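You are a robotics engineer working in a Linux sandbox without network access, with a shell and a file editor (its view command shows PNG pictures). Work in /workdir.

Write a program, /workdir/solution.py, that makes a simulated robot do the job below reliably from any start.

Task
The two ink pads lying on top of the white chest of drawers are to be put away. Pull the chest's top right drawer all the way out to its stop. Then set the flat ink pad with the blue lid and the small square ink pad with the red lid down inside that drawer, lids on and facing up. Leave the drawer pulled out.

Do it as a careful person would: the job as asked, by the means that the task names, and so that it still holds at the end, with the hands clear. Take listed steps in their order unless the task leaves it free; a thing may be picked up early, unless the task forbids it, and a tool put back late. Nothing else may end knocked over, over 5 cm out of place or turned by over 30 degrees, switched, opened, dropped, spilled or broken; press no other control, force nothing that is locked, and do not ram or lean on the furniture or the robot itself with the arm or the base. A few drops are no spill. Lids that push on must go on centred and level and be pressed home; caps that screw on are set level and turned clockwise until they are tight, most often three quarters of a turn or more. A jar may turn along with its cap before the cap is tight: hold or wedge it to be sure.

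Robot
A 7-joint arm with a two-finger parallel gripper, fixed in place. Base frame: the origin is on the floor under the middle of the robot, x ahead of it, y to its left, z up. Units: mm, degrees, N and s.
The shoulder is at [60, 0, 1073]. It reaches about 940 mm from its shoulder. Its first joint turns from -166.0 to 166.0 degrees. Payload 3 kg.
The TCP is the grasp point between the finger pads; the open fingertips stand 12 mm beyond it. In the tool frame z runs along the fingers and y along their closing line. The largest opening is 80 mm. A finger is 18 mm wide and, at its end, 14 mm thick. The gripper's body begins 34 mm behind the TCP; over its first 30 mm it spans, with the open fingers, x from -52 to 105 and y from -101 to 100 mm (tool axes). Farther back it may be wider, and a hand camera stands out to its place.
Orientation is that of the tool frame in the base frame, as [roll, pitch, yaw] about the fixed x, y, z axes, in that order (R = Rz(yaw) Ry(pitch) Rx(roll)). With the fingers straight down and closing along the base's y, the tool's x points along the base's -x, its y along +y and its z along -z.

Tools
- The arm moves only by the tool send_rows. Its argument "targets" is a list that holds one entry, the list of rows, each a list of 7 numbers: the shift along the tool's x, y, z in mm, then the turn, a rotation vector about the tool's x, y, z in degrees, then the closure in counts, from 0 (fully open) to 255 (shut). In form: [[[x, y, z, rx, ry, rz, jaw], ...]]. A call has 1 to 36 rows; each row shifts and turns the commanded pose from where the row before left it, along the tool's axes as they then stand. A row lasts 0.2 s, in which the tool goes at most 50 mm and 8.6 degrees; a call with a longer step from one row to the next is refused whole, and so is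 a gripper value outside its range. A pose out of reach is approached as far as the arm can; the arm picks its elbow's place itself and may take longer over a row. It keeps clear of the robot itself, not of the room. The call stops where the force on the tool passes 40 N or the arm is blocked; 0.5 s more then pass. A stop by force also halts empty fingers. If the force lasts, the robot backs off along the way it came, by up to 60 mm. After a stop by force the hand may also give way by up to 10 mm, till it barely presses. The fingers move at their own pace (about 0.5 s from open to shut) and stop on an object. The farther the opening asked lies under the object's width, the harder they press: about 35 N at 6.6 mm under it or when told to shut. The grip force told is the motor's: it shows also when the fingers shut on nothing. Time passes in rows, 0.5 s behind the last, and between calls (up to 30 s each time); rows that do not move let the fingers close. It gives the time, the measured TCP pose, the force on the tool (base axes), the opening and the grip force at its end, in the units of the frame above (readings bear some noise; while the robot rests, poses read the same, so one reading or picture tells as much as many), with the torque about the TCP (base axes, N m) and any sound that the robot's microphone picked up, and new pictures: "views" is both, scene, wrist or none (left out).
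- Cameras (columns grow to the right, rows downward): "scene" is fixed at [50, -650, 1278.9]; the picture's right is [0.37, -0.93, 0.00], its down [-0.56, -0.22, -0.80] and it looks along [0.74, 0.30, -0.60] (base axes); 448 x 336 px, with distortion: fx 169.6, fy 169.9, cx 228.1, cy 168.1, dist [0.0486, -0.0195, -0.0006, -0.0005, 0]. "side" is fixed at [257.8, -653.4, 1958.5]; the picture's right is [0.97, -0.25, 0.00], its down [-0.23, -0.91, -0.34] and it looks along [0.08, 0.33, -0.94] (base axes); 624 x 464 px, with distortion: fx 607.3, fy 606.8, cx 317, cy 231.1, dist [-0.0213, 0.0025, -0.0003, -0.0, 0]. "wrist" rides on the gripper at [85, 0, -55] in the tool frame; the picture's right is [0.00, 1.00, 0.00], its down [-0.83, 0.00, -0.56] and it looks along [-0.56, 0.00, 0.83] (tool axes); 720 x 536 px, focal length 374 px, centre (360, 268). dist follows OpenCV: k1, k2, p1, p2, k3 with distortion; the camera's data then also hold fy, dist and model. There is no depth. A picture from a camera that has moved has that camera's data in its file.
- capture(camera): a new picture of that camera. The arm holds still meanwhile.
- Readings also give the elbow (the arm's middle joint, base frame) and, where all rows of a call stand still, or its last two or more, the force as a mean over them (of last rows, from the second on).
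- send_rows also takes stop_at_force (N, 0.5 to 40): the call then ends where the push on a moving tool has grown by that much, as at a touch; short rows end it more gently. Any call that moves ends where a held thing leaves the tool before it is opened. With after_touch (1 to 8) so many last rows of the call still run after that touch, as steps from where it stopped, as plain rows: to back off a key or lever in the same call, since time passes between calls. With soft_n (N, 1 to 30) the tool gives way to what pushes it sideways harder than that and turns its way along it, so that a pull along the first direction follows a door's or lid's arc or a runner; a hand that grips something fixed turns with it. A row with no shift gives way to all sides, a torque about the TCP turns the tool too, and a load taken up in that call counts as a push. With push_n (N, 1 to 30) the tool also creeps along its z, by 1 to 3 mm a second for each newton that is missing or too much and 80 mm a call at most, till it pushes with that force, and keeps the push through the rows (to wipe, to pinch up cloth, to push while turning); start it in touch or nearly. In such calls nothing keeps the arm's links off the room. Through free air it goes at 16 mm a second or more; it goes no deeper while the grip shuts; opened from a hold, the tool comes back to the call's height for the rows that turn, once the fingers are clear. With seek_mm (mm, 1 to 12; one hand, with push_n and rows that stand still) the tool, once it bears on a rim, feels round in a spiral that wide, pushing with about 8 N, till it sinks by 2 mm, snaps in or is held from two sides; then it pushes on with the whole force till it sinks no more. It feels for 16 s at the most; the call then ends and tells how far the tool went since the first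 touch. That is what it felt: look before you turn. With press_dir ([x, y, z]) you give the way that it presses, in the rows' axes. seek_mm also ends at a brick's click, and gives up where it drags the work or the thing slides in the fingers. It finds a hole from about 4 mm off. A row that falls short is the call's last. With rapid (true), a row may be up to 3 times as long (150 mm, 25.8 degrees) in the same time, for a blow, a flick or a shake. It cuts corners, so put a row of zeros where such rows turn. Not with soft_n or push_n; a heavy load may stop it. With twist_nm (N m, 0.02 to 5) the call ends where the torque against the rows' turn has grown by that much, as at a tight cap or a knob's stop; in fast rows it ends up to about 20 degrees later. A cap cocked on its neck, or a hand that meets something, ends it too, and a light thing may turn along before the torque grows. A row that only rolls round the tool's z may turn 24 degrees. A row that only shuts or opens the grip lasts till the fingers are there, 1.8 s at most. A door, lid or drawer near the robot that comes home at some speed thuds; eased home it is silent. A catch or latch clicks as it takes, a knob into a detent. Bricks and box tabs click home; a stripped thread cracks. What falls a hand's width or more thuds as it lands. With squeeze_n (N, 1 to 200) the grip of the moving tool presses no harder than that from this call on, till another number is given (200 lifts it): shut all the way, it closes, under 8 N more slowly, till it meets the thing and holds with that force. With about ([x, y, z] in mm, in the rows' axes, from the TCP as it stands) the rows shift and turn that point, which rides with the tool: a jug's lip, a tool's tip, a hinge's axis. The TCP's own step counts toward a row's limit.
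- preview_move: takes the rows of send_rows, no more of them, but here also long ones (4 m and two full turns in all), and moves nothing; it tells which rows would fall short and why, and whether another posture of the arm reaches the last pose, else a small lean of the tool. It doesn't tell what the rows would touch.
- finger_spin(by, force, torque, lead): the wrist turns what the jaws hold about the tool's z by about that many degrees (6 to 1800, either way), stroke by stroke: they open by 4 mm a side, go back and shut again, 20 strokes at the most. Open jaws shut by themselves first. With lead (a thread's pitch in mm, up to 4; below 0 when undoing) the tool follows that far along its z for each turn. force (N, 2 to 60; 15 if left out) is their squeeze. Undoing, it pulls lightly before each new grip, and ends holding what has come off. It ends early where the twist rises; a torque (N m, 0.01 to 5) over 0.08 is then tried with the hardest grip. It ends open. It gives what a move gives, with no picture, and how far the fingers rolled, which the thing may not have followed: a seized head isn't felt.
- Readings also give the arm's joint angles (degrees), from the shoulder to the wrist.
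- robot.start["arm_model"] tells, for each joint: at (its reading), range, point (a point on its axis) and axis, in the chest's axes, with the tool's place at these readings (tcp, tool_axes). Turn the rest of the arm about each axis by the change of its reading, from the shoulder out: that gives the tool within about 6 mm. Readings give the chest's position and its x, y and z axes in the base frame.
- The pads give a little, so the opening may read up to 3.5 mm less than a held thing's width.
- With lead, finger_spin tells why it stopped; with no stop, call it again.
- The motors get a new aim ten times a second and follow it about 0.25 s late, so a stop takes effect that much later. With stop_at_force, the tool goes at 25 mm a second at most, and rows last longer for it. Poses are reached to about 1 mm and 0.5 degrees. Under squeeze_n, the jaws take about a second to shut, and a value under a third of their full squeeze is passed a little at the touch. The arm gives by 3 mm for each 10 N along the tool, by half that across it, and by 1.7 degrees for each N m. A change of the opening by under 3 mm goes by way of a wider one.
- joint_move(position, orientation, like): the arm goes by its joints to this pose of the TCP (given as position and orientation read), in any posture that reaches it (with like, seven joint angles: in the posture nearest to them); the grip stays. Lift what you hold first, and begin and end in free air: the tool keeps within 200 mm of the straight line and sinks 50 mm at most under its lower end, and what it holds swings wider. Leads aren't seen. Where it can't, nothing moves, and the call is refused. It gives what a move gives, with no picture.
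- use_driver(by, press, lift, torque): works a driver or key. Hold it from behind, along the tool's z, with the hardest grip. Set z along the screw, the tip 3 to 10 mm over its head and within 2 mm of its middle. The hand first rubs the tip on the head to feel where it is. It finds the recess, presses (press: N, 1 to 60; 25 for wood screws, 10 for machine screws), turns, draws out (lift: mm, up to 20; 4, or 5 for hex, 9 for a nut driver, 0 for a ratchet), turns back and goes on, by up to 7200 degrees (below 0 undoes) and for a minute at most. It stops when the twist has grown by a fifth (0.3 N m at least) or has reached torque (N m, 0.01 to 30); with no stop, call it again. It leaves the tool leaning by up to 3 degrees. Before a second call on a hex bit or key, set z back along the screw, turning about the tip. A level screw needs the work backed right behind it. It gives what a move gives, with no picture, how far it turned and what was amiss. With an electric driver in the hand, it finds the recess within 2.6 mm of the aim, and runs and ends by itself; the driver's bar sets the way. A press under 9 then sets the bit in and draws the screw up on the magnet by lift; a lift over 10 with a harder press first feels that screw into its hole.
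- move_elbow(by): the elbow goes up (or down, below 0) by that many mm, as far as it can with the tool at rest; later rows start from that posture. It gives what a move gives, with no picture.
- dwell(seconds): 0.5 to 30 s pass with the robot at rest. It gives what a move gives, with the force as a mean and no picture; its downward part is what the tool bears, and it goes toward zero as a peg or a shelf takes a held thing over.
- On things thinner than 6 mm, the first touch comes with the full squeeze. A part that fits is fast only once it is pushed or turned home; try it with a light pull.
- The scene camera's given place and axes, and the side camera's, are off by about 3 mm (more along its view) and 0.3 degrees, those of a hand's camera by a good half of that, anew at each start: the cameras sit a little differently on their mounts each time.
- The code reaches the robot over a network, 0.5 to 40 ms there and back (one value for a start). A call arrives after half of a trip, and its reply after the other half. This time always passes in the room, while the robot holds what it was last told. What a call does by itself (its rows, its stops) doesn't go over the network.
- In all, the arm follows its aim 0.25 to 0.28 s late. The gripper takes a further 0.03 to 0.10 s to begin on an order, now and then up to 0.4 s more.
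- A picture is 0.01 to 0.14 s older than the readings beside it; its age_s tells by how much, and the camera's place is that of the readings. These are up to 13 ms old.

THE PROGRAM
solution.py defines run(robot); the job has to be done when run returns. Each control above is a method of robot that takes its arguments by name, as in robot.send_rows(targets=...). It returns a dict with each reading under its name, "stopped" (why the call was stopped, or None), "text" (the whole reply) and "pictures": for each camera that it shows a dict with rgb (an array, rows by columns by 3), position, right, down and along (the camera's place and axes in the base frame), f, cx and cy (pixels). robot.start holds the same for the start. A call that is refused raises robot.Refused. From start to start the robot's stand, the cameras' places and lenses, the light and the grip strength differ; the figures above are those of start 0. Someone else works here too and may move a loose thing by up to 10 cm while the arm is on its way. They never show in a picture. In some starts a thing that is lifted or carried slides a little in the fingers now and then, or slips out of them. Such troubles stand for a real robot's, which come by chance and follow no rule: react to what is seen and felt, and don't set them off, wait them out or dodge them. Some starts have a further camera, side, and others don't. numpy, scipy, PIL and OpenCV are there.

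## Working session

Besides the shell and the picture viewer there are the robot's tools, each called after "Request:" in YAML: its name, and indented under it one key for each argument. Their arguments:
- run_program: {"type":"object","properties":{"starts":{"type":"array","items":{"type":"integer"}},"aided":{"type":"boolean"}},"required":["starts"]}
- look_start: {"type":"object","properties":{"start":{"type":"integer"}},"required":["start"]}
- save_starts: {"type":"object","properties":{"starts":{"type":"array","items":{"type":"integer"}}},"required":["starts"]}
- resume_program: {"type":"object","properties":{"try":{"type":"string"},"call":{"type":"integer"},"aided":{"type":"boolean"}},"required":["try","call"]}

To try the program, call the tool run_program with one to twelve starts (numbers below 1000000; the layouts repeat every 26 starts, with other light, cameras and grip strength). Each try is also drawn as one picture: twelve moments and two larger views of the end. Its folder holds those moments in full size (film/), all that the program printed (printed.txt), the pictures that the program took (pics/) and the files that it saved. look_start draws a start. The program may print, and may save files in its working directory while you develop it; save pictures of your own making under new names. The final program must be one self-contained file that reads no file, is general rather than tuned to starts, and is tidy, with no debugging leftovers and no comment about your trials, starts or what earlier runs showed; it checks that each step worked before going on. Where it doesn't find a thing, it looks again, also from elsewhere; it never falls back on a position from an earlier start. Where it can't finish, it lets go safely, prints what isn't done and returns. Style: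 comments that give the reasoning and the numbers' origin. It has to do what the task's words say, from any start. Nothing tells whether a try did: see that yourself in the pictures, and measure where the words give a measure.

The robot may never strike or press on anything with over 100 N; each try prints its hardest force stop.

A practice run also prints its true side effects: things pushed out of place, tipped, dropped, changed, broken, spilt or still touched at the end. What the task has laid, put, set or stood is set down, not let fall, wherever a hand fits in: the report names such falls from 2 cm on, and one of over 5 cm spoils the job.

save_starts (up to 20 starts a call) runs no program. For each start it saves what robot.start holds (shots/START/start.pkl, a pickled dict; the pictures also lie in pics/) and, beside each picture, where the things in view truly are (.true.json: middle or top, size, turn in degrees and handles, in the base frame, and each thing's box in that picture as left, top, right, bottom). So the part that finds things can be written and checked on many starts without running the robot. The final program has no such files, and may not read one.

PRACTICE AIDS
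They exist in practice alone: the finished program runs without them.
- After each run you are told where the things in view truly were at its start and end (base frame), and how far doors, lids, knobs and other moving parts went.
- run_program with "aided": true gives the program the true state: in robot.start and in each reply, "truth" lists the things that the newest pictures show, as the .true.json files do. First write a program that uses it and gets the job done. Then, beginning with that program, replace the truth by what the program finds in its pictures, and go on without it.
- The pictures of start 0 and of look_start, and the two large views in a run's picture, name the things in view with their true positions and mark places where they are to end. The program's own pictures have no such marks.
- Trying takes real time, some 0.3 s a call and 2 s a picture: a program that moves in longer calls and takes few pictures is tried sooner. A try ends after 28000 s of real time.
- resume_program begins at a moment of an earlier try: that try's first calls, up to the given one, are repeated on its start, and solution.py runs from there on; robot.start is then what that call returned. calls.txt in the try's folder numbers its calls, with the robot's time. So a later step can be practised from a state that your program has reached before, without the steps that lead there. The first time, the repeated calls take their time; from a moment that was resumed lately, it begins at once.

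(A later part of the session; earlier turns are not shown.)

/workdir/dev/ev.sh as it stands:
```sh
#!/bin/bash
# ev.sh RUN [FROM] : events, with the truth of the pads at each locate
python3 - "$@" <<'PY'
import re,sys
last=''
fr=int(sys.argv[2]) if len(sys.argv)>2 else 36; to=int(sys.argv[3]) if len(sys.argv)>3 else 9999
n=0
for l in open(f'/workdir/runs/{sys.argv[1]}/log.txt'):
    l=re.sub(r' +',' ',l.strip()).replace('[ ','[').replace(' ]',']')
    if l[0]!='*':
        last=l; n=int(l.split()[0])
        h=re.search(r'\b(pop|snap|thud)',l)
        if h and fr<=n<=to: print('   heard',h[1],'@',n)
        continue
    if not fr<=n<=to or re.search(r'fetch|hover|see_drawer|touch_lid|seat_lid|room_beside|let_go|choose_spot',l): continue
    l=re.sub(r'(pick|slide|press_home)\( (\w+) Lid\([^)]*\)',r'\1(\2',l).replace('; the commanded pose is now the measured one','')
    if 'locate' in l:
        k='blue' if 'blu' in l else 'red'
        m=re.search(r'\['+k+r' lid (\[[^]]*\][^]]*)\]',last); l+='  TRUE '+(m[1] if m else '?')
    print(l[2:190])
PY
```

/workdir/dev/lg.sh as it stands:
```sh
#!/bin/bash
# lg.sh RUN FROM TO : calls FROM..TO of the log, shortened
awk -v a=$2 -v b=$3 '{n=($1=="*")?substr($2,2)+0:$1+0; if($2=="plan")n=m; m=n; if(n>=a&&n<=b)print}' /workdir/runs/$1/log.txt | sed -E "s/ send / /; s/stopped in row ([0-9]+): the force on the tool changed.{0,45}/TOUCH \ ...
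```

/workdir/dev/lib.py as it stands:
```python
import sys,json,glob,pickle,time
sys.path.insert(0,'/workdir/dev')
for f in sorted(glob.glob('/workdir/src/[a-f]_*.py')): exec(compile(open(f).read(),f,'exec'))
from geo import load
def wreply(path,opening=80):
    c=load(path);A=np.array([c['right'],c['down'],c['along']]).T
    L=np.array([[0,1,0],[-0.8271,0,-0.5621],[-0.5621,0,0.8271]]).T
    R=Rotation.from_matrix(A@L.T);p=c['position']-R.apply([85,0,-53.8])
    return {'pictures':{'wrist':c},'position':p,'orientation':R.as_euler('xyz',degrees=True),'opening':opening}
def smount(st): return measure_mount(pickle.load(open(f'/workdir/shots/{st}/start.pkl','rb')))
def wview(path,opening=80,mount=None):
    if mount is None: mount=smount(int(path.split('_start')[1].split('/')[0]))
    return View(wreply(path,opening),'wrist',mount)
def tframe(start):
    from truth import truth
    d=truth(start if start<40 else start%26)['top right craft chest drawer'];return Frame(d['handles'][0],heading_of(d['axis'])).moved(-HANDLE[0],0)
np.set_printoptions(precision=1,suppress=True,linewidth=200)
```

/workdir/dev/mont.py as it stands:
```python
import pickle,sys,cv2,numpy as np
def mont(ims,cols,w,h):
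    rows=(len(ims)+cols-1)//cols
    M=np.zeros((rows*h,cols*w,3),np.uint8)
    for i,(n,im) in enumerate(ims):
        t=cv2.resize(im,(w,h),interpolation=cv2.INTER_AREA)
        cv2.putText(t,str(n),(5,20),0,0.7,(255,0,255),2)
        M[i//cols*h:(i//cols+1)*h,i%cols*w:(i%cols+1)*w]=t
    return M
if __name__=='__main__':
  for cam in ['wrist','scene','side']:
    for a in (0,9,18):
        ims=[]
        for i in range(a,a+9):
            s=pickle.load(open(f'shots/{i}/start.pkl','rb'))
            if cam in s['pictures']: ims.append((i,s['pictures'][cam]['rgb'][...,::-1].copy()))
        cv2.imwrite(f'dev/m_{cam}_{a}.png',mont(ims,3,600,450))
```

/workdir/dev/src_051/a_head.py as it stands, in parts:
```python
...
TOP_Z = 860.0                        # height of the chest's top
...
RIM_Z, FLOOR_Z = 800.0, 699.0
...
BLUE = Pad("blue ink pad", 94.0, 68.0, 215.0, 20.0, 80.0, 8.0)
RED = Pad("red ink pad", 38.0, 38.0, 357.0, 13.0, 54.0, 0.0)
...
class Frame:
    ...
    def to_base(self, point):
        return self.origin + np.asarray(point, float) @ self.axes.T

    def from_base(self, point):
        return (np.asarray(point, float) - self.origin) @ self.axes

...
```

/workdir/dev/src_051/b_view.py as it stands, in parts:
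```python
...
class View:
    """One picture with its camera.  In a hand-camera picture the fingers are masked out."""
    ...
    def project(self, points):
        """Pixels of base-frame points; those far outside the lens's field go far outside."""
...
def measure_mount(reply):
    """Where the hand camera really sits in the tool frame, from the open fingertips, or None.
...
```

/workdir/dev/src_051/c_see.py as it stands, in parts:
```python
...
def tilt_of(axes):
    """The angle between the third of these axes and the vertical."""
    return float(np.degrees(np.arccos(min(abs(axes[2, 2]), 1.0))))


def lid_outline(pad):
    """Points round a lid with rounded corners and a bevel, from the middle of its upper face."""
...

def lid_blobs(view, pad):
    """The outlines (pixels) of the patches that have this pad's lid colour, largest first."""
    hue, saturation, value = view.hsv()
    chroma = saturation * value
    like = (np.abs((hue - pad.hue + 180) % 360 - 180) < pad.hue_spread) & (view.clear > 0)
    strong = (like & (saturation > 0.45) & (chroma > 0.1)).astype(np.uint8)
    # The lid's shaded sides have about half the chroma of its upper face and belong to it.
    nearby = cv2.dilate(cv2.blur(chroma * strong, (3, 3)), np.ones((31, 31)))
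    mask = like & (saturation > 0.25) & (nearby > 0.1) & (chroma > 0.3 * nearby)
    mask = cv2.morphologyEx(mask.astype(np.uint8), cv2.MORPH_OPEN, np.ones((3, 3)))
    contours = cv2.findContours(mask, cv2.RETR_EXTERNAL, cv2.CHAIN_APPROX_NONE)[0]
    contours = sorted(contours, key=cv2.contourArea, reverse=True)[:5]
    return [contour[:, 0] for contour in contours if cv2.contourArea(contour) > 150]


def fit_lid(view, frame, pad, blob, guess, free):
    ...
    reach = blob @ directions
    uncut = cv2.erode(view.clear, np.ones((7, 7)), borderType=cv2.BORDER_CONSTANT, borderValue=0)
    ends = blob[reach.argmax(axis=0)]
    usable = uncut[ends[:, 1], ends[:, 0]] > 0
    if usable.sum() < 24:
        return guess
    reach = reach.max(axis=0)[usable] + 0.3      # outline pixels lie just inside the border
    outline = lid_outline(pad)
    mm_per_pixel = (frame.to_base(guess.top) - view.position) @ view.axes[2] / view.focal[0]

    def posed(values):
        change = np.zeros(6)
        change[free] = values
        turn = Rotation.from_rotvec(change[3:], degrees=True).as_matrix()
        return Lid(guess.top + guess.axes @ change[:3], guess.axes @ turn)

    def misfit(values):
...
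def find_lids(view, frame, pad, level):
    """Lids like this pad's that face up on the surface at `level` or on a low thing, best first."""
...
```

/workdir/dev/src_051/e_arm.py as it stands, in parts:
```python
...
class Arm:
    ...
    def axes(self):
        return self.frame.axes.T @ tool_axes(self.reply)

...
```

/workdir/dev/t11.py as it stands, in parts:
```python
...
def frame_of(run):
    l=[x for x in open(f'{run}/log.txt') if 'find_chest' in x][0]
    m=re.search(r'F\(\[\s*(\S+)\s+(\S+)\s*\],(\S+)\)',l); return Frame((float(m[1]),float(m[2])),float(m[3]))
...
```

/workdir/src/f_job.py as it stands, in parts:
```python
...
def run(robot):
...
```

Request:
run_program:
  starts: [1,2,4,14,3,7]
  aided: true

```text
start 1: the program ran to its end; ended at 1098 s after 539 calls; force stops 0; side effects: none; picture: runs/052_start1/film.png
truly, at the start (base frame, mm): top right craft chest drawer middle [715.0, 596.0, 735.0], slid to 0.0 (shut 0.0, open 343.0); blue ink pad middle [376.0, 787.0, 867.0], turned -45.0 degrees; red ink cube middle [566.0, 594.0, 867.0], turned -45.0 degrees; red ink cube lid middle [566.0, 594.0, 874.0], turned -45.0 degrees; blue ink pad lid middle [376.0, 787.0, 874.0], turned -45.0 degrees; bundle of envelopes middle [552.0, 735.0, 867.0], turned -41.0 degrees
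truly, at the end (base frame, mm): top right craft chest drawer middle [473.0, 354.0, 735.0], slid to 342.9 (shut 0.0, open 343.0); blue ink pad middle [520.0, 629.0, 875.0], turned 99.0 degrees; top right craft chest drawer inside top [513.0, 394.0, 699.0], turned -45.0 degrees; red ink cube middle [498.0, 278.0, 707.0], turned -46.0 degrees; red ink cube lid middle [498.0, 278.0, 713.0], turned -46.0 degrees; pink ink pad lid middle [458.0, 427.0, 713.0], turned -42.0 degrees; orange ink pad lid middle [544.0, 341.0, 713.0], turned -48.0 degrees; blue ink pad lid middle [519.0, 629.0, 881.0], turned 99.0 degrees; kitchen scale tare button middle [726.0, 458.0, 879.0], slid to -0.0 (shut 0.0, open 2.0); pink ink pad middle [458.0, 427.0, 707.0], turned -42.0 degrees; orange ink pad middle [544.0, 341.0, 707.0], turned -48.0 degrees; brown ink pad lid middle [529.0, 498.0, 713.0], turned -45.0 degrees; purple ink pad lid middle [615.0, 412.0, 713.0], turned -42.0 degrees; brown ink pad middle [529.0, 498.0, 707.0], turned -45.0 degrees; purple ink pad middle [615.0, 412.0, 707.0], turned -42.0 degrees; kitchen scale middle [742.0, 559.0, 869.0], turned -42.0 degrees
truly, parts that move: top right craft chest drawer slides from 0 (shut) to 343 (open) mm: 0 at the start, 0 to 343 on the way, 342.9 at the end; kitchen scale tare button slides from 0 (shut) to 2 (open) mm: -0 at the start, -0 to -0 on the way, -0 at the end; second right craft chest drawer slides from 0 (shut) to 343 (open) mm: 0 at the start, 0 to 0 on the way, 0 at the end; stamp press lid turns from 0 (shut) to 178 (open) degrees: -0 at the start, -0 to -0 on the way, -0 at the end; top left craft chest drawer slides from 0 (shut) to 343 (open) mm: 0 at the start, 0 to 0 on the way, 0 at the end; third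 right craft chest drawer slides from 0 (shut) to 343 (open) mm: 0 at the start, 0 to 0 on the way, 0 at the end; second left craft chest drawer slides from 0 (shut) to 343 (open) mm: 0 at the start, 0 to 0 on the way, 0 at the end
forced drop row 2 of 12 [ -46.2 -186.2  915.6]
Trying again: a move was stopped: forced drop.
Trying again: the blue ink pad is no longer where it was.
Trying again: the blue ink pad is no longer where it was.
Trying again: the blue ink pad is no longer where it was.
Trying again: the blue ink pad is no longer where it was.
Trying again: the blue ink pad is no longer where it was.
Trying again: the blue ink pad is no longer where it was.
Trying again: the blue ink pad is no longer where it was.
Trying again: the blue ink pad is no longer where it was.
Trying again: the blue ink pad is no longer where it was.
Trying again: the blue ink pad is no longer where it was.
Trying again: the blue ink pad is no longer where it was.
Trying again: the blue ink pad is no longer where it was.
Trying again: a pose was out of reach.
forced drop row 0 of 1 [-46.5 -80.6 913.5]
Trying again: a move was stopped: forced drop.
forced drop row 1 of 2 [ -44.3 -102.1  914.5]
Trying again: a move was stopped: forced drop.
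forced drop row 0 of 1 [-45.1 -79.8 913.7]
Trying again: a move was stopped: forced drop.
Trying again: a move was stopped: stopped in row 2: the held thing left the tool; the commanded pose is now the measured one.
Trying again: the blue ink pad is no longer where it was.
Trying again: the blue ink pad is no longer where it was.
Trying again: the blue ink pad is no longer where it was.
Trying again: the blue ink pad is no longer where it was.
Trying again: the blue ink pad is no longer where it was.
Trying again: the blue ink pad is no longer where it was.
Trying again: the blue ink pad is no longer where it was.
Trying again: the blue ink pad is no longer where it was.
Trying again: the blue ink pad is no longer where it was.
Trying again: the blue ink pad is no longer where it was.
Trying again: the blue ink pad is no longer where it was.
Trying again: the blue ink pad is no longer where it was.
Trying again: the blue ink pad is no longer where it was.
Trying again: the blue ink pad is no longer where it was.
Trying again: the blue ink pad is no longer where it was.
forced drop row 16 of 32 [ -46.  -145.3  911.3]
Trying again: a move was stopped: forced drop.
Not done: putting the blue ink pad away.

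start 2: the program ran to its end; ended at 564 s after 316 calls; force stops 1, the hardest at 40 N; side effects: none; picture: runs/052_start2/film.png
truly, at the start (base frame, mm): top right craft chest drawer middle [827.0, -84.0, 735.0], slid to 0.0 (shut 0.0, open 343.0); blue ink pad middle [723.0, 290.0, 867.0], turned -90.0 degrees; kitchen scale tare button middle [737.0, -190.0, 879.0], slid to -0.0 (shut 0.0, open 2.0); gift box lid middle [575.0, -460.0, 816.0], turned -84.0 degrees; red ink cube lid middle [720.0, 20.0, 874.0], turned -90.0 degrees; gift box middle [575.0, -460.0, 800.0], turned -84.0 degrees
truly, at the end (base frame, mm): top right craft chest drawer middle [485.0, -84.0, 735.0], slid to 342.5 (shut 0.0, open 343.0); blue ink pad middle [432.0, -11.0, 707.0], turned 0.0 degrees; top right craft chest drawer inside top [541.0, -84.0, 699.0], turned -90.0 degrees; red ink cube lid middle [453.0, -106.0, 713.0], turned -90.0 degrees; blue ink pad lid middle [432.0, -11.0, 713.0], turned 0.0 degrees; orange ink pad lid middle [526.0, -144.0, 713.0], turned -93.0 degrees; pink ink pad lid middle [526.0, -22.0, 713.0], turned -87.0 degrees; kitchen scale tare button middle [737.0, -190.0, 879.0], slid to -0.0 (shut 0.0, open 2.0); orange ink pad middle [526.0, -144.0, 707.0], turned -93.0 degrees; pink ink pad middle [526.0, -22.0, 707.0], turned -87.0 degrees; purple ink pad lid middle [626.0, -144.0, 713.0], turned -87.0 degrees; brown ink pad lid middle [626.0, -22.0, 713.0], turned -90.0 degrees; purple ink pad middle [626.0, -144.0, 707.0], turned -87.0 degrees; brown ink pad middle [626.0, -22.0, 707.0], turned -90.0 degrees; kitchen scale middle [820.0, -130.0, 869.0], turned -87.0 degrees; bundle of envelopes middle [810.0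, 130.0, 867.0], turned -86.0 degrees
truly, parts that move: top right craft chest drawer slides from 0 (shut) to 343 (open) mm: 0 at the start, 0 to 343 on the way, 342.5 at the end; kitchen scale tare button slides from 0 (shut) to 2 (open) mm: -0 at the start, -0 to -0 on the way, -0 at the end; second right craft chest drawer slides from 0 (shut) to 343 (open) mm: 0 at the start, 0 to 0 on the way, 0 at the end; stamp press lid turns from 0 (shut) to 178 (open) degrees: -0 at the start, -0 to -0 on the way, -0 at the end; top left craft chest drawer slides from 0 (shut) to 343 (open) mm: 0 at the start, 0 to 0 on the way, 0 at the end; third right craft chest drawer slides from 0 (shut) to 343 (open) mm: 0 at the start, 0 to 0 on the way, 0 at the end; second left craft chest drawer slides from 0 (shut) to 343 (open) mm: 0 at the start, 0 to 0 on the way, 0 at the end
Trying again: a move was stopped: stopped in row 2: the held thing left the tool; the commanded pose is now the measured one.
forced drop row 2 of 12 [ -46.7 -247.   914.4]
Trying again: a move was stopped: forced drop.
forced drop row 7 of 11 [ -45.7 -100.6  912.1]
Trying again: a move was stopped: forced drop.
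Trying again: the lid of the red ink pad came loose in the grip.
forced drop row 0 of 1 [-45.6 -79.2 913. ]
Trying again: a move was stopped: forced drop.
forced drop row 1 of 2 [-44.8 -89.3 913.8]
Trying again: a move was stopped: forced drop.
forced drop row 1 of 2 [-46.  -90.8 912.8]
Trying again: a move was stopped: forced drop.
Trying again: the lid of the red ink pad came loose in the grip.
Trying again: the red ink pad slipped from the fingers.
Trying again: pressing was stopped: stopped in row 4: the force on the tool passed its limit at 40 N (the readings are from after the stop); the commanded pose is now the measured one.
Both ink pads lie in the drawer, and the drawer is out at its stop.

start 4: the program ran to its end; ended at 407 s after 225 calls; force stops 0; side effects: none; picture: runs/052_start4/film.png
truly, at the start (base frame, mm): top right craft chest drawer middle [490.0, -680.0, 735.0], slid to 0.0 (shut 0.0, open 343.0); blue ink pad middle [681.0, -341.0, 867.0], turned -135.0 degrees; red ink cube middle [488.0, -530.0, 867.0], turned -135.0 degrees; red ink cube lid middle [488.0, -530.0, 874.0], turned -135.0 degrees; blue ink pad lid middle [681.0, -341.0, 874.0], turned -135.0 degrees; bundle of envelopes middle [629.0, -516.0, 867.0], turned -131.0 degrees; kitchen scale tare button middle [352.0, -690.0, 879.0], slid to -0.0 (shut 0.0, open 2.0)
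truly, at the end (base frame, mm): top right craft chest drawer middle [248.0, -437.0, 735.0], slid to 342.9 (shut 0.0, open 343.0); blue ink pad middle [258.0, -348.0, 707.0], turned -45.0 degrees; top right craft chest drawer inside top [288.0, -477.0, 699.0], turned -135.0 degrees; red ink cube middle [204.0, -429.0, 707.0], turned -135.0 degrees; red ink cube lid middle [204.0, -429.0, 713.0], turned -135.0 degrees; blue ink pad lid middle [258.0, -348.0, 713.0], turned -45.0 degrees; orange ink pad lid middle [235.0, -509.0, 713.0], turned -138.0 degrees; pink ink pad lid middle [321.0, -423.0, 713.0], turned -132.0 degrees; kitchen scale tare button middle [352.0, -690.0, 879.0], slid to -0.0 (shut 0.0, open 2.0); orange ink pad middle [235.0, -509.0, 707.0], turned -138.0 degrees; pink ink pad middle [321.0, -423.0, 707.0], turned -132.0 degrees; purple ink pad lid middle [306.0, -580.0, 713.0], turned -132.0 degrees; brown ink pad lid middle [392.0, -493.0, 713.0], turned -135.0 degrees; purple ink pad middle [306.0, -580.0, 707.0], turned -132.0 degrees; brown ink pad middle [392.0, -493.0, 707.0], turned -135.0 degrees; kitchen scale middle [453.0, -707.0, 869.0], turned -132.0 degrees
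truly, parts that move: top right craft chest drawer slides from 0 (shut) to 343 (open) mm: 0 at the start, 0 to 343 on the way, 342.9 at the end; kitchen scale tare button slides from 0 (shut) to 2 (open) mm: -0 at the start, -0 to -0 on the way, -0 at the end; second right craft chest drawer slides from 0 (shut) to 343 (open) mm: 0 at the start, 0 to 0 on the way, 0 at the end; stamp press lid turns from 0 (shut) to 178 (open) degrees: -0 at the start, -0 to -0 on the way, -0 at the end; top left craft chest drawer slides from 0 (shut) to 343 (open) mm: 0 at the start, 0 to 0 on the way, 0 at the end; third right craft chest drawer slides from 0 (shut) to 343 (open) mm: 0 at the start, 0 to 0 on the way, 0 at the end; spray bottle trigger turns from 0 (shut) to 20 (open) degrees: -0 at the start, -0 to -0 on the way, -0 at the end; second left craft chest drawer slides from 0 (shut) to 343 (open) mm: 0 at the start, 0 to 0 on the way, 0 at the end
forced drop row 0 of 12 [ -44.9 -295.3  914.5]
Trying again: a move was stopped: forced drop.
forced drop row 2 of 12 [ -44.3 -249.   913.5]
Trying again: a move was stopped: forced drop.
forced drop row 1 of 2 [ -45.6 -311.5  920.4]
Trying again: a move was stopped: forced drop.
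forced drop row 0 of 1 [ -45.9 -105.5  912.9]
Trying again: a move was stopped: forced drop.
forced drop row 1 of 2 [ -53.2 -104.9  914.3]
Trying again: a move was stopped: forced drop.
forced drop row 0 of 1 [-46.9 -78.8 913.5]
Trying again: a move was stopped: forced drop.
Both ink pads lie in the drawer, and the drawer is out at its stop.

start 14: the program ran to its end; ended at 521 s after 296 calls; force stops 0; side effects: ink pink was pushed out of place; ink blue was dropped, not set down; picture: runs/052_start14/film.png
truly, at the start (base frame, mm): top right craft chest drawer middle [750.0, 561.0, 735.0], slid to 0.0 (shut 0.0, open 343.0); blue ink pad middle [411.0, 752.0, 867.0], turned -45.0 degrees; red ink cube middle [601.0, 559.0, 867.0], turned -45.0 degrees
truly, at the end (base frame, mm): top right craft chest drawer middle [508.0, 319.0, 735.0], slid to 342.8 (shut 0.0, open 343.0); blue ink pad middle [543.0, 399.0, 707.0], turned 55.0 degrees; top right craft chest drawer inside top [548.0, 359.0, 699.0], turned -45.0 degrees; red ink cube middle [535.0, 315.0, 707.0], turned -56.0 degrees; pink ink pad lid middle [462.0, 336.0, 713.0], turned -34.0 degrees; red ink cube lid middle [535.0, 315.0, 714.0], turned -56.0 degrees; pink ink pad middle [462.0, 336.0, 707.0], turned -34.0 degrees; kitchen scale tare button middle [761.0, 423.0, 879.0], slid to -0.0 (shut 0.0, open 2.0); blue ink pad lid middle [543.0, 399.0, 713.0], turned 55.0 degrees; orange ink pad lid middle [609.0, 299.0, 713.0], turned -60.0 degrees; orange ink pad middle [609.0, 299.0, 707.0], turned -60.0 degrees; purple ink pad lid middle [650.0, 377.0, 713.0], turned -42.0 degrees; brown ink pad lid middle [576.0, 475.0, 714.0], turned -36.0 degrees; purple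 ink pad middle [650.0, 377.0, 707.0], turned -42.0 degrees; brown ink pad middle [576.0, 474.0, 707.0], turned -35.0 degrees; kitchen scale middle [778.0, 524.0, 869.0], turned -42.0 degrees
truly, parts that move: top right craft chest drawer slides from 0 (shut) to 343 (open) mm: 0 at the start, 0 to 343 on the way, 342.8 at the end; kitchen scale tare button slides from 0 (shut) to 2 (open) mm: -0 at the start, -0 to -0 on the way, -0 at the end; second right craft chest drawer slides from 0 (shut) to 343 (open) mm: 0 at the start, 0 to 0 on the way, 0 at the end; stamp press lid turns from 0 (shut) to 178 (open) degrees: -0 at the start, -0 to -0 on the way, -0 at the end; top left craft chest drawer slides from 0 (shut) to 343 (open) mm: 0 at the start, 0 to 0 on the way, 0 at the end; third right craft chest drawer slides from 0 (shut) to 343 (open) mm: 0 at the start, 0 to 0 on the way, 0 at the end; second left craft chest drawer slides from 0 (shut) to 343 (open) mm: 0 at the start, 0 to 0 on the way, 0 at the end
forced drop row 7 of 12 [ -45.2 -123.5  912.1]
Trying again: a move was stopped: forced drop.
forced drop row 3 of 6 [-46.8 -79.3 920.4]
Trying again: a move was stopped: forced drop.
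forced drop row 1 of 3 [-45.8 -78.3 928.9]
Trying again: a move was stopped: forced drop.
The lid of the blue ink pad was not heard to snap home.
The lid of the blue ink pad was not heard to snap home.
Going on without it: there is no free place for the blue ink pad in the drawer.
forced drop row 0 of 1 [-46.  -78.3 914. ]
Trying again: a move was stopped: forced drop.
forced drop row 1 of 2 [ -43.6 -102.4  913.8]
Trying again: a move was stopped: forced drop.
Trying again: the lid of the red ink pad came loose in the grip.
forced drop row 0 of 1 [-46.  -78.8 913.9]
Trying again: a move was stopped: forced drop.
The blue ink pad fell into the drawer and has to stay as it lies.
Not done: putting the blue ink pad away.

start 3: the program ran to its end; ended at 426 s after 238 calls; force stops 0; side effects: none; picture: runs/052_start3/film.png
truly, at the start (base frame, mm): top right craft chest drawer middle [679.0, 561.0, 735.0], slid to 0.0 (shut 0.0, open 343.0); blue ink pad middle [341.0, 752.0, 867.0], turned -45.0 degrees; red ink cube middle [530.0, 559.0, 867.0], turned -45.0 degrees
truly, at the end (base frame, mm): top right craft chest drawer middle [437.0, 319.0, 735.0], slid to 342.9 (shut 0.0, open 343.0); blue ink pad middle [349.0, 333.0, 707.0], turned 45.0 degrees; top right craft chest drawer inside top [477.0, 359.0, 699.0], turned -45.0 degrees; red ink cube middle [430.0, 276.0, 707.0], turned -45.0 degrees; red ink cube lid middle [430.0, 276.0, 713.0], turned -45.0 degrees; blue ink pad lid middle [349.0, 333.0, 713.0], turned 45.0 degrees; orange ink pad lid middle [509.0, 306.0, 713.0], turned -48.0 degrees; pink ink pad lid middle [423.0, 392.0, 713.0], turned -42.0 degrees; kitchen scale tare button middle [690.0, 423.0, 879.0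], slid to -0.0 (shut 0.0, open 2.0); orange ink pad middle [509.0, 306.0, 707.0], turned -48.0 degrees; pink ink pad middle [423.0, 392.0, 707.0], turned -42.0 degrees; purple ink pad lid middle [580.0, 376.0, 713.0], turned -42.0 degrees; brown ink pad lid middle [493.0, 463.0, 713.0], turned -45.0 degrees; purple ink pad middle [580.0, 376.0, 707.0], turned -42.0 degrees; brown ink pad middle [493.0, 463.0, 707.0], turned -45.0 degrees; kitchen scale middle [707.0, 524.0, 869.0], turned -42.0 degrees
truly, parts that move: top right craft chest drawer slides from 0 (shut) to 343 (open) mm: 0 at the start, 0 to 343 on the way, 342.9 at the end; kitchen scale tare button slides from 0 (shut) to 2 (open) mm: -0 at the start, -0 to -0 on the way, -0 at the end; second right craft chest drawer slides from 0 (shut) to 343 (open) mm: 0 at the start, 0 to 0 on the way, 0 at the end; stamp press lid turns from 0 (shut) to 178 (open) degrees: -0 at the start, -0 to -0 on the way, -0 at the end; top left craft chest drawer slides from 0 (shut) to 343 (open) mm: 0 at the start, 0 to 0 on the way, 0 at the end; third right craft chest drawer slides from 0 (shut) to 343 (open) mm: 0 at the start, 0 to 0 on the way, 0 at the end; second left craft chest drawer slides from 0 (shut) to 343 (open) mm: 0 at the start, 0 to 0 on the way, 0 at the end
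forced drop row 5 of 12 [ -45.5 -178.8  911.8]
Trying again: a move was stopped: forced drop.
forced drop row 2 of 7 [ -44.9 -127.4  921.9]
Trying again: a move was stopped: forced drop.
forced drop row 0 of 5 [ -44.9 -127.4  920.9]
Trying again: a move was stopped: forced drop.
forced drop row 1 of 2 [ -52.1 -103.8  913.1]
Trying again: a move was stopped: forced drop.
forced drop row 0 of 1 [ -46.2 -102.7  914.1]
Trying again: a move was stopped: forced drop.
forced drop row 0 of 1 [ -44.6 -101.8  915. ]
Trying again: a move was stopped: forced drop.
Both ink pads lie in the drawer, and the drawer is out at its stop.

start 7: the program ran to its end; ended at 433 s after 241 calls; force stops 0; side effects: none; picture: runs/052_start7/film.png
truly, at the start (base frame, mm): top right craft chest drawer middle [609.0, 632.0, 735.0], slid to 0.0 (shut 0.0, open 343.0); blue ink pad middle [270.0, 822.0, 867.0], turned -45.0 degrees; red ink cube middle [460.0, 629.0, 867.0], turned -45.0 degrees; red ink cube lid middle [460.0, 629.0, 874.0], turned -45.0 degrees; kitchen scale tare button middle [620.0, 493.0, 879.0], slid to -0.0 (shut 0.0, open 2.0); kitchen scale middle [636.0, 594.0, 869.0], turned -42.0 degrees
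truly, at the end (base frame, mm): top right craft chest drawer middle [366.0, 389.0, 735.0], slid to 342.9 (shut 0.0, open 343.0); blue ink pad middle [277.0, 403.0, 707.0], turned 45.0 degrees; top right craft chest drawer inside top [407.0, 429.0, 699.0], turned -45.0 degrees; red ink cube middle [358.0, 348.0, 707.0], turned -45.0 degrees; red ink cube lid middle [358.0, 348.0, 713.0], turned -45.0 degrees; blue ink pad lid middle [277.0, 403.0, 713.0], turned 45.0 degrees; pink ink pad lid middle [352.0, 462.0, 713.0], turned -42.0 degrees; orange ink pad lid middle [438.0, 376.0, 713.0], turned -48.0 degrees; kitchen scale tare button middle [620.0, 493.0, 879.0], slid to -0.0 (shut 0.0, open 2.0); pink ink pad middle [352.0, 462.0, 707.0], turned -42.0 degrees; orange ink pad middle [438.0, 376.0, 707.0], turned -48.0 degrees; brown ink pad lid middle [423.0, 533.0, 713.0], turned -45.0 degrees; purple ink pad lid middle [509.0, 447.0, 713.0], turned -42.0 degrees; brown ink pad middle [423.0, 533.0, 707.0], turned -45.0 degrees; purple ink pad middle [509.0, 447.0, 707.0], turned -42.0 degrees; kitchen scale middle [636.0, 594.0, 869.0], turned -42.0 degrees
truly, parts that move: top right craft chest drawer slides from 0 (shut) to 343 (open) mm: 0 at the start, 0 to 343 on the way, 342.9 at the end; kitchen scale tare button slides from 0 (shut) to 2 (open) mm: -0 at the start, -0 to -0 on the way, -0 at the end; second right craft chest drawer slides from 0 (shut) to 343 (open) mm: 0 at the start, 0 to 0 on the way, 0 at the end; top left craft chest drawer slides from 0 (shut) to 343 (open) mm: 0 at the start, 0 to 0 on the way, 0 at the end; third right craft chest drawer slides from 0 (shut) to 343 (open) mm: 0 at the start, 0 to 0 on the way, 0 at the end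; stamp press lid turns from 0 (shut) to 178 (open) degrees: -0 at the start, -0 to -0 on the way, -0 at the end; second left craft chest drawer slides from 0 (shut) to 343 (open) mm: 0 at the start, 0 to 0 on the way, 0 at the end
forced drop row 7 of 12 [ -45.  -113.7  916.2]
Trying again: a move was stopped: forced drop.
forced drop row 0 of 4 [ -47.5 -101.6  914.1]
Trying again: a move was stopped: forced drop.
forced drop row 0 of 5 [ -45.8 -119.9  920.6]
Trying again: a move was stopped: forced drop.
forced drop row 0 of 1 [-46.3 -78.7 914. ]
Trying again: a move was stopped: forced drop.
forced drop row 0 of 1 [-46.3 -79.2 914.2]
Trying again: a move was stopped: forced drop.
forced drop row 1 of 2 [-45.7 -98.2 913.6]
Trying again: a move was stopped: forced drop.
Both ink pads lie in the drawer, and the drawer is out at its stop.
```

```bash
cd /workdir; dev/ev.sh 052_start1 64 100 | cut -c1-170; echo ...; grep -n "hover" runs/052_start1/log.txt | sed -n 3,5p | cut -c1-220; echo; dev/ev.sh 052_start1 130 200 | cut -c1-170 | grep -v "^plan" | head -30
```

```text
@64 slippage( blu) -> [0.2 -0.4]
@66 carry( blu [236. -24.]) !! a move was stopped: forced drop
@71 locate( blu) -> (Lid([-38.3 -234.5 880.],105.9,tilt 0.0) )  TRUE [-37.7 -235. 874.] y106 t0
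plan -> (285.9 ([-24. -234.]))
@77 slide(blu ([-24. -234.])) -> None
@82 locate( blu) -> (Lid([-25.5 -233.6 880.],105.9,tilt 0.0) )  TRUE [-26.4 -233.5 874.] y106 t0
plan -> (285.9 ())
@86 pick(blu 285.9) !! the blue ink pad is no longer where it was
@92 locate( blu) -> (Lid([-25.7 -233.5 880.],105.8,tilt 0.0) )  TRUE [-26.4 -233.5 874.] y106 t0
plan -> (285.8 ())
@96 pick(blu 285.8) !! the blue ink pad is no longer where it was
...
100:* @73 hover( blu Lid([ -38.3 -234.5  880. ],105.9,tilt 0.0) [-5.4 -1.4 12.4] ) -> Lid([ -37.1 -234.4  880. ],105.9,tilt 0.0)
121:* @86 hover( blu Lid([ -25.5 -233.6  880. ],105.9,tilt 0.0) [ 2.2 -7.7  0. ] ) !! the blue ink pad is no longer where it was
139:* @96 hover( blu Lid([ -25.7 -233.5  880. ],105.8,tilt 0.0) [ 2.2 -7.7  0. ] ) !! the blue ink pad is no longer where it was

@135 locate( blu) -> (Lid([-25.6 -233.5 880.],105.8,tilt 0.0) )  TRUE [-26.4 -233.5 874.] y106 t0
@139 pick(blu 285.8) !! the blue ink pad is no longer where it was
@146 locate( blu) -> (Lid([-25.7 -233.3 880.],105.9,tilt 0.0) )  TRUE [-26.4 -233.5 874.] y106 t0
@151 pick(blu 285.9) !! the blue ink pad is no longer where it was
@158 locate( blu) -> (Lid([-25.6 -233.3 880.],105.9,tilt 0.0) )  TRUE [-26.4 -233.5 874.] y106 t0
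@162 pick(blu 285.9) !! the blue ink pad is no longer where it was
@169 locate( blu) -> (Lid([-25.8 -233.5 880.],105.8,tilt 0.0) )  TRUE [-26.4 -233.5 874.] y106 t0
@173 pick(blu 285.8) !! the blue ink pad is no longer where it was
@179 locate( blu) -> (Lid([-25.7 -233.5 880.],105.9,tilt 0.0) )  TRUE [-26.4 -233.5 874.] y106 t0
@183 pick(blu 285.9) !! the blue ink pad is no longer where it was
@190 locate( blu) -> (Lid([-25.4 -233.3 880.],106.0,tilt 0.0) )  TRUE [-26.4 -233.5 874.] y106 t0
@194 pick(blu 286.0) !! the blue ink pad is no longer where it was
@200 locate( blu) -> (Lid([-25.8 -233.3 880.],105.9,tilt 0.0) )  TRUE [-26.4 -233.5 874.] y106 t0
```

```bash
cd /workdir; dev/ev.sh 052_start14 60 215 | cut -c1-170
```

```text
@61 pick(blu 90.2) -> None
@63 slippage( blu) -> [-1. 0.]
@65 carry( blu [236. -24.]) !! a move was stopped: forced drop
@70 locate( blu) -> (Lid([-32.9 -195.8 885.9],136.7,tilt 8.4) )  TRUE [-34.2 -195.5 880.] y137 t9
plan -> (136.7 ())
@81 pick(blu 136.7) -> None
@83 slippage( blu) -> [1.3 1.4]
@85 carry( blu [236. -24.]) !! a move was stopped: forced drop
@89 locate( blu) -> (Lid([-36.6 -151.5 891.1],171.2,tilt 17.5) )  TRUE [-36.5 -149.6 885.] y171 t17
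plan -> (171.2 ())
@99 pick(blu 171.2) -> None
@101 slippage( blu) -> [0.8 3.9]
   heard thud @ 103
@103 carry( blu [236. -24.]) !! a move was stopped: forced drop
@112 locate( blu) -> (Lid([106.5 -90.7 732.6],0.1,tilt 16.4) )  TRUE [104.1 -90.6 725.] y-180 t15
plan -> (180.1 ([112. -36.] [126. -22.]))
   heard pop @ 117
@119 press_home(blu [19.5 68.7]) -> True
@124 locate( blu) -> (Lid([117.4 -64.8 719.],4.5,tilt 0.0) )  TRUE [116.1 -64.4 713.] y-176 t0
plan -> (4.5 ([112. -20.]))
@132 press_home(blu [-5.4 44.8]) -> True
@137 locate( blu) -> (Lid([116.3 -26.3 719.],4.2,tilt 0.0) )  TRUE [114.6 -26.2 713.] y-176 t0
plan -> (4.2 ())
@139 put_away( blu) -> False
@142 locate( red) -> (Lid([-75.7 -100.7 880.],4.0,tilt 0.0) )  TRUE [-76.2 -100.2 874.] y94 t0
plan -> (184.0 ([-64. -98.]))
@150 slide(red ([-64. -98.])) -> None
@155 locate( red) -> (Lid([-63.5 -99.3 880.],94.3,tilt 0.0) )  TRUE [-64.2 -99.4 874.] y94 t0
plan -> (184.3 ())
@164 pick(red 184.3) -> None
@166 slippage( red) -> [0. 0.]
@168 carry( red [236. 24.]) !! a move was stopped: forced drop
@173 locate( red) -> (Lid([-45.1 -100.6 880.],94.2,tilt 0.0) )  TRUE [-45.8 -100.8 874.] y94 t0
plan -> (184.2 ())
@183 pick(red 184.2) -> None
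@184 carry( red [236. 24.]) !! a move was stopped: forced drop
@188 locate( red) -> (Lid([-44.7 -103.5 880.],93.3,tilt 0.0) )  TRUE [-45.1 -102.9 874.] y94 t0
plan -> (183.3 ())
   heard pop @ 198
@198 pick(red 183.3) !! the lid of the red ink pad came loose in the grip
@205 locate( red) -> (Lid([-44.8 -109. 880.],3.6,tilt 0.0) )  TRUE [-45. -108.6 875.] y94 t0
plan -> (183.6 ())
   heard snap @ 210
@210 slide(red ()) -> None
@214 locate( red) -> (Lid([-44.8 -109.3 880.],3.4,tilt 0.0) )  TRUE [-45. -108.6 875.] y94 t0
plan -> (183.4 ())
```

```bash
cd /workdir; n=$(grep -m1 "pressing was stopped" runs/052_start2/log.txt | sed 's/\* @\([0-9]*\).*/\1/'); dev/lg.sh 052_start2 $((n-7)) $((n+8)) 's/ \[(blue|env)[^]]*\][^]]*\]//g' | sed 's/ e\[[^]]*\]//' | cut -c1-230
```

```text
264 1 t472.3 p[194.5 -0. 930.1] F[-0.3, 0.3, -0.9] op 79.6 q[ -16 -8 5 152 1 36 -192] [red [216.3 22.2 707. ] y88 t0] [red lid [209.3 24.2 717. ] y87 t13]
265 1 look t473.1 p[194.9 0.3 929.9] F[-0.1, -0.5, 0.3] op 79.6 q[ -16 -8 4 152 1 36 -192] [red [216.3 22.2 707. ] y88 t0] [red lid [209.3 24.2 717. ] y87 t13]
* @265 locate( red) -> (Lid([212. 25.6 719. ],89.1,tilt 0.0) )
* plan -> (179.1 ())
266 1 t474.6 p[211.2 25.2 929.9] F[-0.5, -0.2, -0.8] op 79.6 q[ -17 -10 2 154 1 36 -196] [red [216.3 22.2 707. ] y88 t0] [red lid [209.3 24.2 717. ] y87 t13]
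267 1 t475.8 p[211.4 25.3 929.9] F[-0.2, 0.3, -0.2] op 0.1 q[ -17 -10 2 154 1 36 -196] [red [216.3 22.2 707. ] y88 t0] [red lid [209.3 24.2 717. ] y87 t13]
268 8 t477.9 p[212.2 26.5 780.7] F[0.7, 0.3, -0.2] op 0.1 q[ -17 17 1 153 -2 10 -194] [red [216.3 22.2 707. ] y88 t0] [red lid [209.3 24.2 717. ] y87 t13]
269 1 t478.7 p[211.7 25.1 779.8] F[0.2, 0.4, 0.0] op 0.1 q[ -17 17 1 153 -2 10 -194] [red [216.3 22.2 707. ] y88 t0] [red lid [209.3 24.2 717. ] y87 t13]
270 19 {'stop_at_force': 3.0} t482.6 p[212.7 24.9 737.1] F[0.5, 0.1, 1.0] op 0.1 q[ -18 26 1 150 -8 4 -189] TOUCH 17 blue [234.5 -71.7 707. ] y-180 t0] [red [214.3 18.2 707. ] y72 t0] [red lid [209.3 20.2 716. ] y
* @270 touch_lid( red [212. 25. 731.]) -> None
271 4 {'push_n': 20.0} t484.2 p[212.3 24. 731.3] F[-0.1, -0.5, 3.7] op 0.1 q[ -18 27 1 150 -8 3 -189] stopped in row 4: the force on the tool passed its limit at 40 N (the readings are from af snap [red [205.3 14.
* @271 seat_lid( red) !! pressing was stopped: stopped in row 4: the force on the tool passed its limit at 40 N (the readings are from after the stop); the commanded pose is now the measured one
* @271 press_home( red Lid([212. 25.6 719. ],89.1,tilt 0.0) (0.0 0.0)) !! pressing was stopped: stopped in row 4: the force on the tool passed its limit at 40 N (the readings are from after the stop); the commanded pose is now the
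* @271 fetch( red Lid([212. 25.6 719. ],89.1,tilt 0.0) 1) !! pressing was stopped: stopped in row 4: the force on the tool passed its limit at 40 N (the readings are from after the stop); the commanded pose is now the measured one
* @271 let_go() -> None
272 8 t486.3 p[212.5 23.8 930.2] F[-0.1, 0.9, -0.1] op 0.1 q[ -24 -10 10 154 3 36 -197] [red [205.3 14.2 707. ] y87 t0] [red lid [205.3 14.2 713. ] y85 t0]
273 1 t487.5 p[211.5 23.4 929.7] F[-0.1, -0.7, -0.1] op 80.1 q[ -24 -10 10 154 3 36 -197] [red [205.3 14.2 707. ] y87 t0] [red lid [205.3 14.2 713. ] y85 t0]
274 1 t488.2 p[212.2 24.7 930.7] F[-0.7, 1.3, -0.3] op 80.1 q[ -24 -10 10 154 3 36 -197] [red [205.3 14.2 707. ] y87 t0] [red lid [205.3 14.2 713. ] y85 t0]
275 1 t489.2 p[191.7 -0.2 929.5] F[0.4, 0.8, -1.1] op 80.1 q[ -23 -8 12 151 3 36 -193] [red [205.3 14.2 707. ] y87 t0] [red lid [205.3 14.2 713. ] y85 t0]
276 1 look t489.9 p[191.8 0.1 929.6] F[0.2, 0.9, 0.4] op 80.1 q[ -23 -8 12 151 3 36 -193] [red [205.3 14.2 707. ] y87 t0] [red lid [205.3 14.2 713. ] y85 t0]
* @276 locate( red) -> (Lid([207.2 15.6 719. ],85.1,tilt 0.0) )
* plan -> (175.1 ())
277 1 t491.5 p[191.7 -0. 930.8] F[0.2, 0.4, -0.5] op 80.1 q[ -23 -8 12 151 3 37 -193] [red [205.3 14.2 707. ] y87 t0] [red lid [205.3 14.2 713. ] y85 t0]
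278 25 t497.1 p[ 210.7 -1.4 1038.3] F[-1.4, 0.5, -0.1] op 80.1 q[-48 -19 36 138 8 70 -19] [red [205.3 14.2 707. ] y87 t0] [red lid [205.3 14.2 713. ] y85 t0]
279 join t498.9 p[ 210.8 -0.9 1038.5] F[0.3, -0.9, -0.4] op 80.1 q[-11 -16 0 139 -3 69 -9] [red [205.3 14.2 707. ] y87 t0] [red lid [205.3 14.2 713. ] y85 t0]
```

```bash
cd /workdir; cat > dev/t14.py <<'EOF'
# overlay of blobs and fits for log calls: t14.py RUN:CALL:pad[:level] ...
import sys; A=sys.argv[1:]; __name__='x'
exec(open('/workdir/dev/t11.py').read())
from mont import mont
ims=[]
def pic_of(run,call):
    L=[l for l in open(f'{run}/log.txt') if "'views': 'wrist'" in l]
    pics=sorted(glob.glob(f'{run}/pics/*_wrist.png'))[1:]
    for l,p in zip(L,pics):
        if l.split()[0]==call: return p,float(re.search(r' op (\S+)',l)[1])
for a in A:
    run,n,pad,*lv=a.split(':'); run='runs/'+run; pad=BLUE if pad=='b' else RED
    fr=frame_of(run); mount=measure_mount(wreply(f'{run}/pics/000_wrist.png',80.2))
    pic,op=pic_of(run,n)
    r=wreply(pic,op); view=View(r,'wrist',mount)
    im=view.rgb[...,::-1].copy()
    for b in lid_blobs(view,pad): cv2.polylines(im,[b],True,(0,255,0),1)
    cv2.drawContours(im,cv2.findContours(1-view.clear,cv2.RETR_LIST,cv2.CHAIN_APPROX_NONE)[0],-1,(0,255,255),1)
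    _f=fit_lid; log=[]
    def fit_lid(*k):
        r=_f(*k); log.append(f'{k[-1]} {r.top} t{tilt_of(r.axes):.0f} m{r.misfit:.2f}'); return r
    for lid in find_lids(view,fr,pad,FLOOR_Z if lv else TOP_Z):
        px=view.project(fr.to_base(lid.top+lid_outline(pad)@lid.axes.T))
        cv2.polylines(im,[cv2.convexHull(px.astype(np.int32))],True,(255,0,255),1)
    fit_lid=_f; print(a,pic,*log,sep='\n  ')
    ims.append((a,im))
cv2.imwrite('dev/v.png',mont(ims,2,640,476))
EOF
python3 dev/t14.py 052_start1:86:b 052_start1:82:b; dev/lg.sh 052_start1 83 92 | cut -c1-150; n=$(grep -m1 "out of reach" runs/052_start1/log.txt | sed 's/\* @\([0-9]*\).*/\1/'); dev/lg.sh 052_start1 $((n-4)) $n | cut -c1-150
```

```text
052_start1:86:b
  runs/052_start1/pics/108_wrist.png
  [0, 1, 5] [ -27.  -236.5  880. ] t0 m6.47
  [0, 1, 5] [ -26.9 -232.9  880. ] t0 m1.51
  [0, 1, 2, 5] [ -28.  -230.1  860.8] t0 m4.62
  [0, 1, 2, 5] [ -27.6 -232.3  877.7] t0 m1.36
  [0, 1, 2, 3, 4, 5] [ -13.  -238.3  865.5] t46 m1.72
  [0, 1, 2, 3, 4, 5] [ -26.8 -232.2  878.9] t8 m0.69
052_start1:82:b
  runs/052_start1/pics/103_wrist.png
  [0, 1, 5] [ -25.7 -233.2  880. ] t0 m6.46
  [0, 1, 5] [ -25.6 -233.2  880. ] t0 m0.17
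  [0, 1, 2, 5] [ -25.7 -233.2  879.6] t0 m6.47
  [0, 1, 2, 5] [ -25.6 -233.2  880.1] t0 m0.16
  [0, 1, 2, 3, 4, 5] [ -39.4 -237.3  911.9] t53 m2.51
  [0, 1, 2, 3, 4, 5] [ -25.6 -233.   880.1] t1 m0.16
83 27 t157.5 p[ 212.1 -1.7 1040.7] F[0.5, 0.3, 0.2] op 80.0 q[ 24 3 17 117 -2 73 -3] e[ 624 -25 1384]
84 1 look t158.3 p[ 212.1 -1.7 1040.7] F[-0.1, 0.6, 0.5] op 80.0 q[ 24 3 17 117 -2 73 -3] e[ 622 -28 1384]
* @84 see_drawer() -> ( 344.8)
* @84 choose_spot( blu Lid([ -25.5 -233.6 880. ],105.9,tilt 0.0) -1) -> [236. -24.]
85 11 t161.4 p[ -23.6 -241.4 923.8] F[0.5, 0.8, 1.5] op 80.0 q[55 52 9 61 -8 68 93] e[ 428 -105 1200]
86 1 look t162.1 p[ -23.8 -241.1 923.7] F[0.0, -0.1, 0.3] op 80.0 q[55 52 9 61 -8 67 92] e[ 431 -102 1202]
* @86 hover( blu Lid([ -25.5 -233.6 880. ],105.9,tilt 0.0) [ 2.2 -7.7 0. ] ) !! the blue ink pad is no longer where it was
* @86 pick( blu Lid([ -25.5 -233.6 880. ],105.9,tilt 0.0) 285.9) !! the blue ink pad is no longer where it was
* @86 fetch( blu Lid([ -25.5 -233.6 880. ],105.9,tilt 0.0) -1) !! the blue ink pad is no longer where it was
* @86 let_go() -> None
87 1 t163.3 p[ -24.6 -241.6 929.6] F[0.4, 0.8, -0.8] op 80.0 q[55 52 9 60 -7 68 92] e[ 428 -102 1204]
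88 1 t164.1 p[ -24.6 -241.5 930. ] F[0.0, 0.3, -0.1] op 80.0 q[55 52 9 60 -7 68 92] e[ 428 -102 1204]
89 36 t167.2 p[ -9.5 -234.8 954.5] F[-0.2, 0.7, 0.0] op 80.0 q[ 55 67 17 28 -15 97 3] e[ 409 -118 1125]
90 2 t168.0 p[ -7.3 -234.9 954.6] F[-0.3, -0.1, 0.0] op 80.0 q[ 56 67 14 28 -14 98 1] e[ 411 -122 1124]
91 25 t173.6 p[ 12.8 -224.2 1000. ] F[0.3, 0.4, -0.8] op 80.0 q[ 39 27 20 107 -26 14 -162] e[ 509 -48 1319]
92 1 look t174.3 p[ 12.6 -223.8 999.7] F[-0.2, 0.7, -0.2] op 80.0 q[ 39 27 20 107 -26 14 -162] e[ 509 -48 1319]
* @92 locate( blu) -> (Lid([ -25.7 -233.5 880. ],105.8,tilt 0.0) )
* plan -> (285.8 ())
208 1 t437.4 p[ -24.3 -242.3 930.2] F[-0.6, -1.1, -0.2] op 80.0 q[ 68 52 -13 60 12 68 84] e[ 440 -139 1203]
209 36 t440.4 p[ -13.6 -236.8 950.5] F[0.1, -0.1, 0.1] op 80.0 q[59 69 0 24 1 97 8] e[ 408 -120 1112]
210 2 t441.1 p[ -12.1 -236.4 951.3] F[0.1, -0.4, -0.5] op 80.0 q[60 67 0 27 0 96 6] e[ 410 -121 1119]
211 27 t442.1 p[ -9.8 -235.4 952.3] F[-0.7, -0.6, 0.1] op 80.0 q[60 65 0 32 -1 95 0] e[ 411 -125 1133]
212 26 t443.1 p[ -6.3 -233.8 955.4] F[1.3, -0.3, -0.5] op 80.0 q[ 60 67 0 27 -3 98 -10] e[ 413 -125 1122]
* @212 locate( blu) !! a pose was out of reach
* @212 let_go() -> None
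* @212 put_away( blu) -> False
```

View /workdir/dev/v.png

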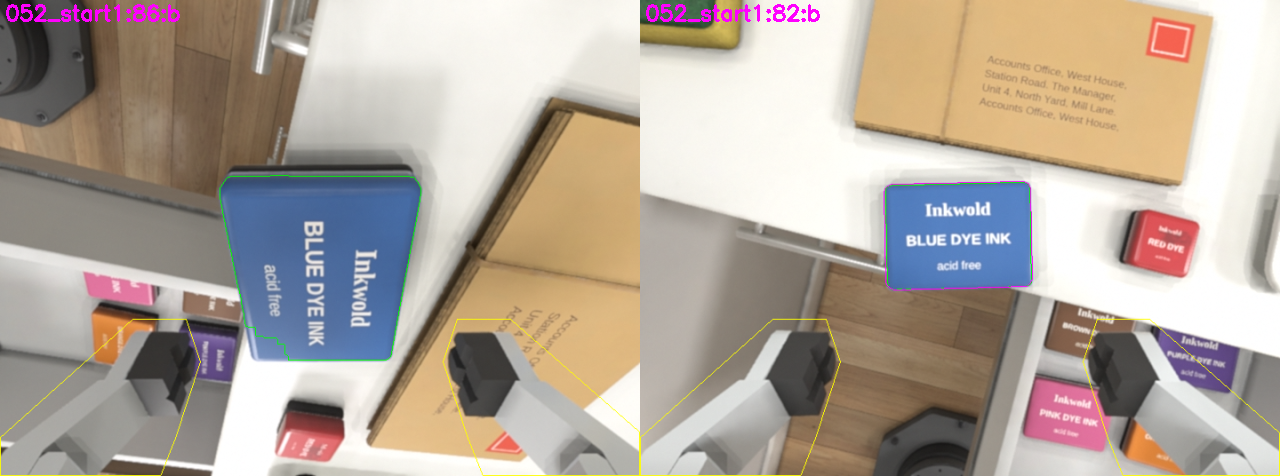

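```bash
cd /workdir; cat > dev/t15.py <<'EOF'
import sys; A=sys.argv[1:]; __name__='x'
exec(open('/workdir/dev/t11.py').read())
src=open('/workdir/src/c_see.py').read()
a=src.index('def lid_blobs'); b=src.index('def fit_lid'); base=src[a:b]
variants=[base, base.replace('(31, 31)','(81, 81)'), base.replace('(31, 31)','(81, 81)').replace('saturation > 0.25','saturation > 0.18')]
F=[]
for v in variants:
    exec(v); F.append(lid_blobs)
from collections import defaultdict
from multiprocessing import Pool
def one(run):
    global lid_blobs
    out=[]
    fr=frame_of(run); mount=measure_mount(wreply(f'{run}/pics/000_wrist.png',80.2))
    L=open(f'{run}/log.txt').read().split('\n')
    pics=sorted(glob.glob(f'{run}/pics/*_wrist.png'))[1:]
    k=-1
    for i,l in enumerate(L):
        if "'views': 'wrist'" not in l: continue
        k+=1; op=float(re.search(r' op (\S+)',l)[1])
        m=re.search(r'(locate|hover)\( (\w+)',L[i+1]) if i+1<len(L) else None
        if not m or k>=len(pics) or k>30: continue
        pad=BLUE if m[2]=='blu' else RED
        r=wreply(pics[k],op); view=View(r,'wrist',mount)
        point=fr.from_base(r['position']); res=[]
        for f in F:
            lid_blobs=f
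            ls=find_lids(view,fr,pad,FLOOR_Z if point[0]>100 else TOP_Z); res.append(ls[0] if ls else None)
        out.append((run[5:],l.split()[0],m[1]+m[2]+('D' if point[0]>100 else 'T'),[x.misfit if x else 9 for x in res],[np.linalg.norm(x.top-res[0].top) if x and res[0] else 0 for x in res]))
    return out
R=sum(map(one,A),[])
S=defaultdict(list)
for r in R:
    S[r[2]].append(r[3])
    if max(r[3])>0.85 or max(r[4])>1: print(r[:3],np.round(r[3],2).tolist(),np.round(r[4],1).tolist())
for k,v in S.items():
    v=np.array(v); print(k,len(v),[round(float(x),2) for x in np.median(v,0)],[round(float(x),2) for x in np.percentile(v,95,0)])
EOF
timeout 560 python3 dev/t15.py runs/052_start{1,2,14,7} runs/051_start* runs/047_start2710 2>&1 | tail -40
```

```text
('052_start1', '86', 'hoverbluT') [9.0, 0.82, 0.58] [0, 0, 0]
('052_start1', '96', 'hoverbluT') [9.0, 0.78, 0.54] [0, 0, 0]
('052_start1', '107', 'hoverbluT') [9.0, 0.8, 0.59] [0, 0, 0]
('052_start1', '118', 'hoverbluT') [9.0, 1.02, 0.92] [0, 0, 0]
('052_start1', '129', 'hoverbluT') [9.0, 0.83, 0.56] [0, 0, 0]
locatebluT 44 [0.19, 0.19, 0.24] [0.26, 0.26, 0.34]
hoverbluT 43 [0.52, 0.52, 0.42] [9.0, 0.82, 0.72]
locatebluD 34 [0.4, 0.4, 0.41] [0.46, 0.47, 0.48]
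locateredT 21 [0.32, 0.32, 0.43] [0.4, 0.4, 0.51]
hoverredT 18 [0.23, 0.26, 0.26] [0.36, 0.37, 0.38]
locateredD 25 [0.36, 0.35, 0.35] [0.4, 0.39, 0.4]
hoverredD 1 [0.39, 0.4, 0.4] [0.39, 0.4, 0.4]
hoverbluD 2 [0.35, 0.35, 0.35] [0.35, 0.35, 0.36]
```

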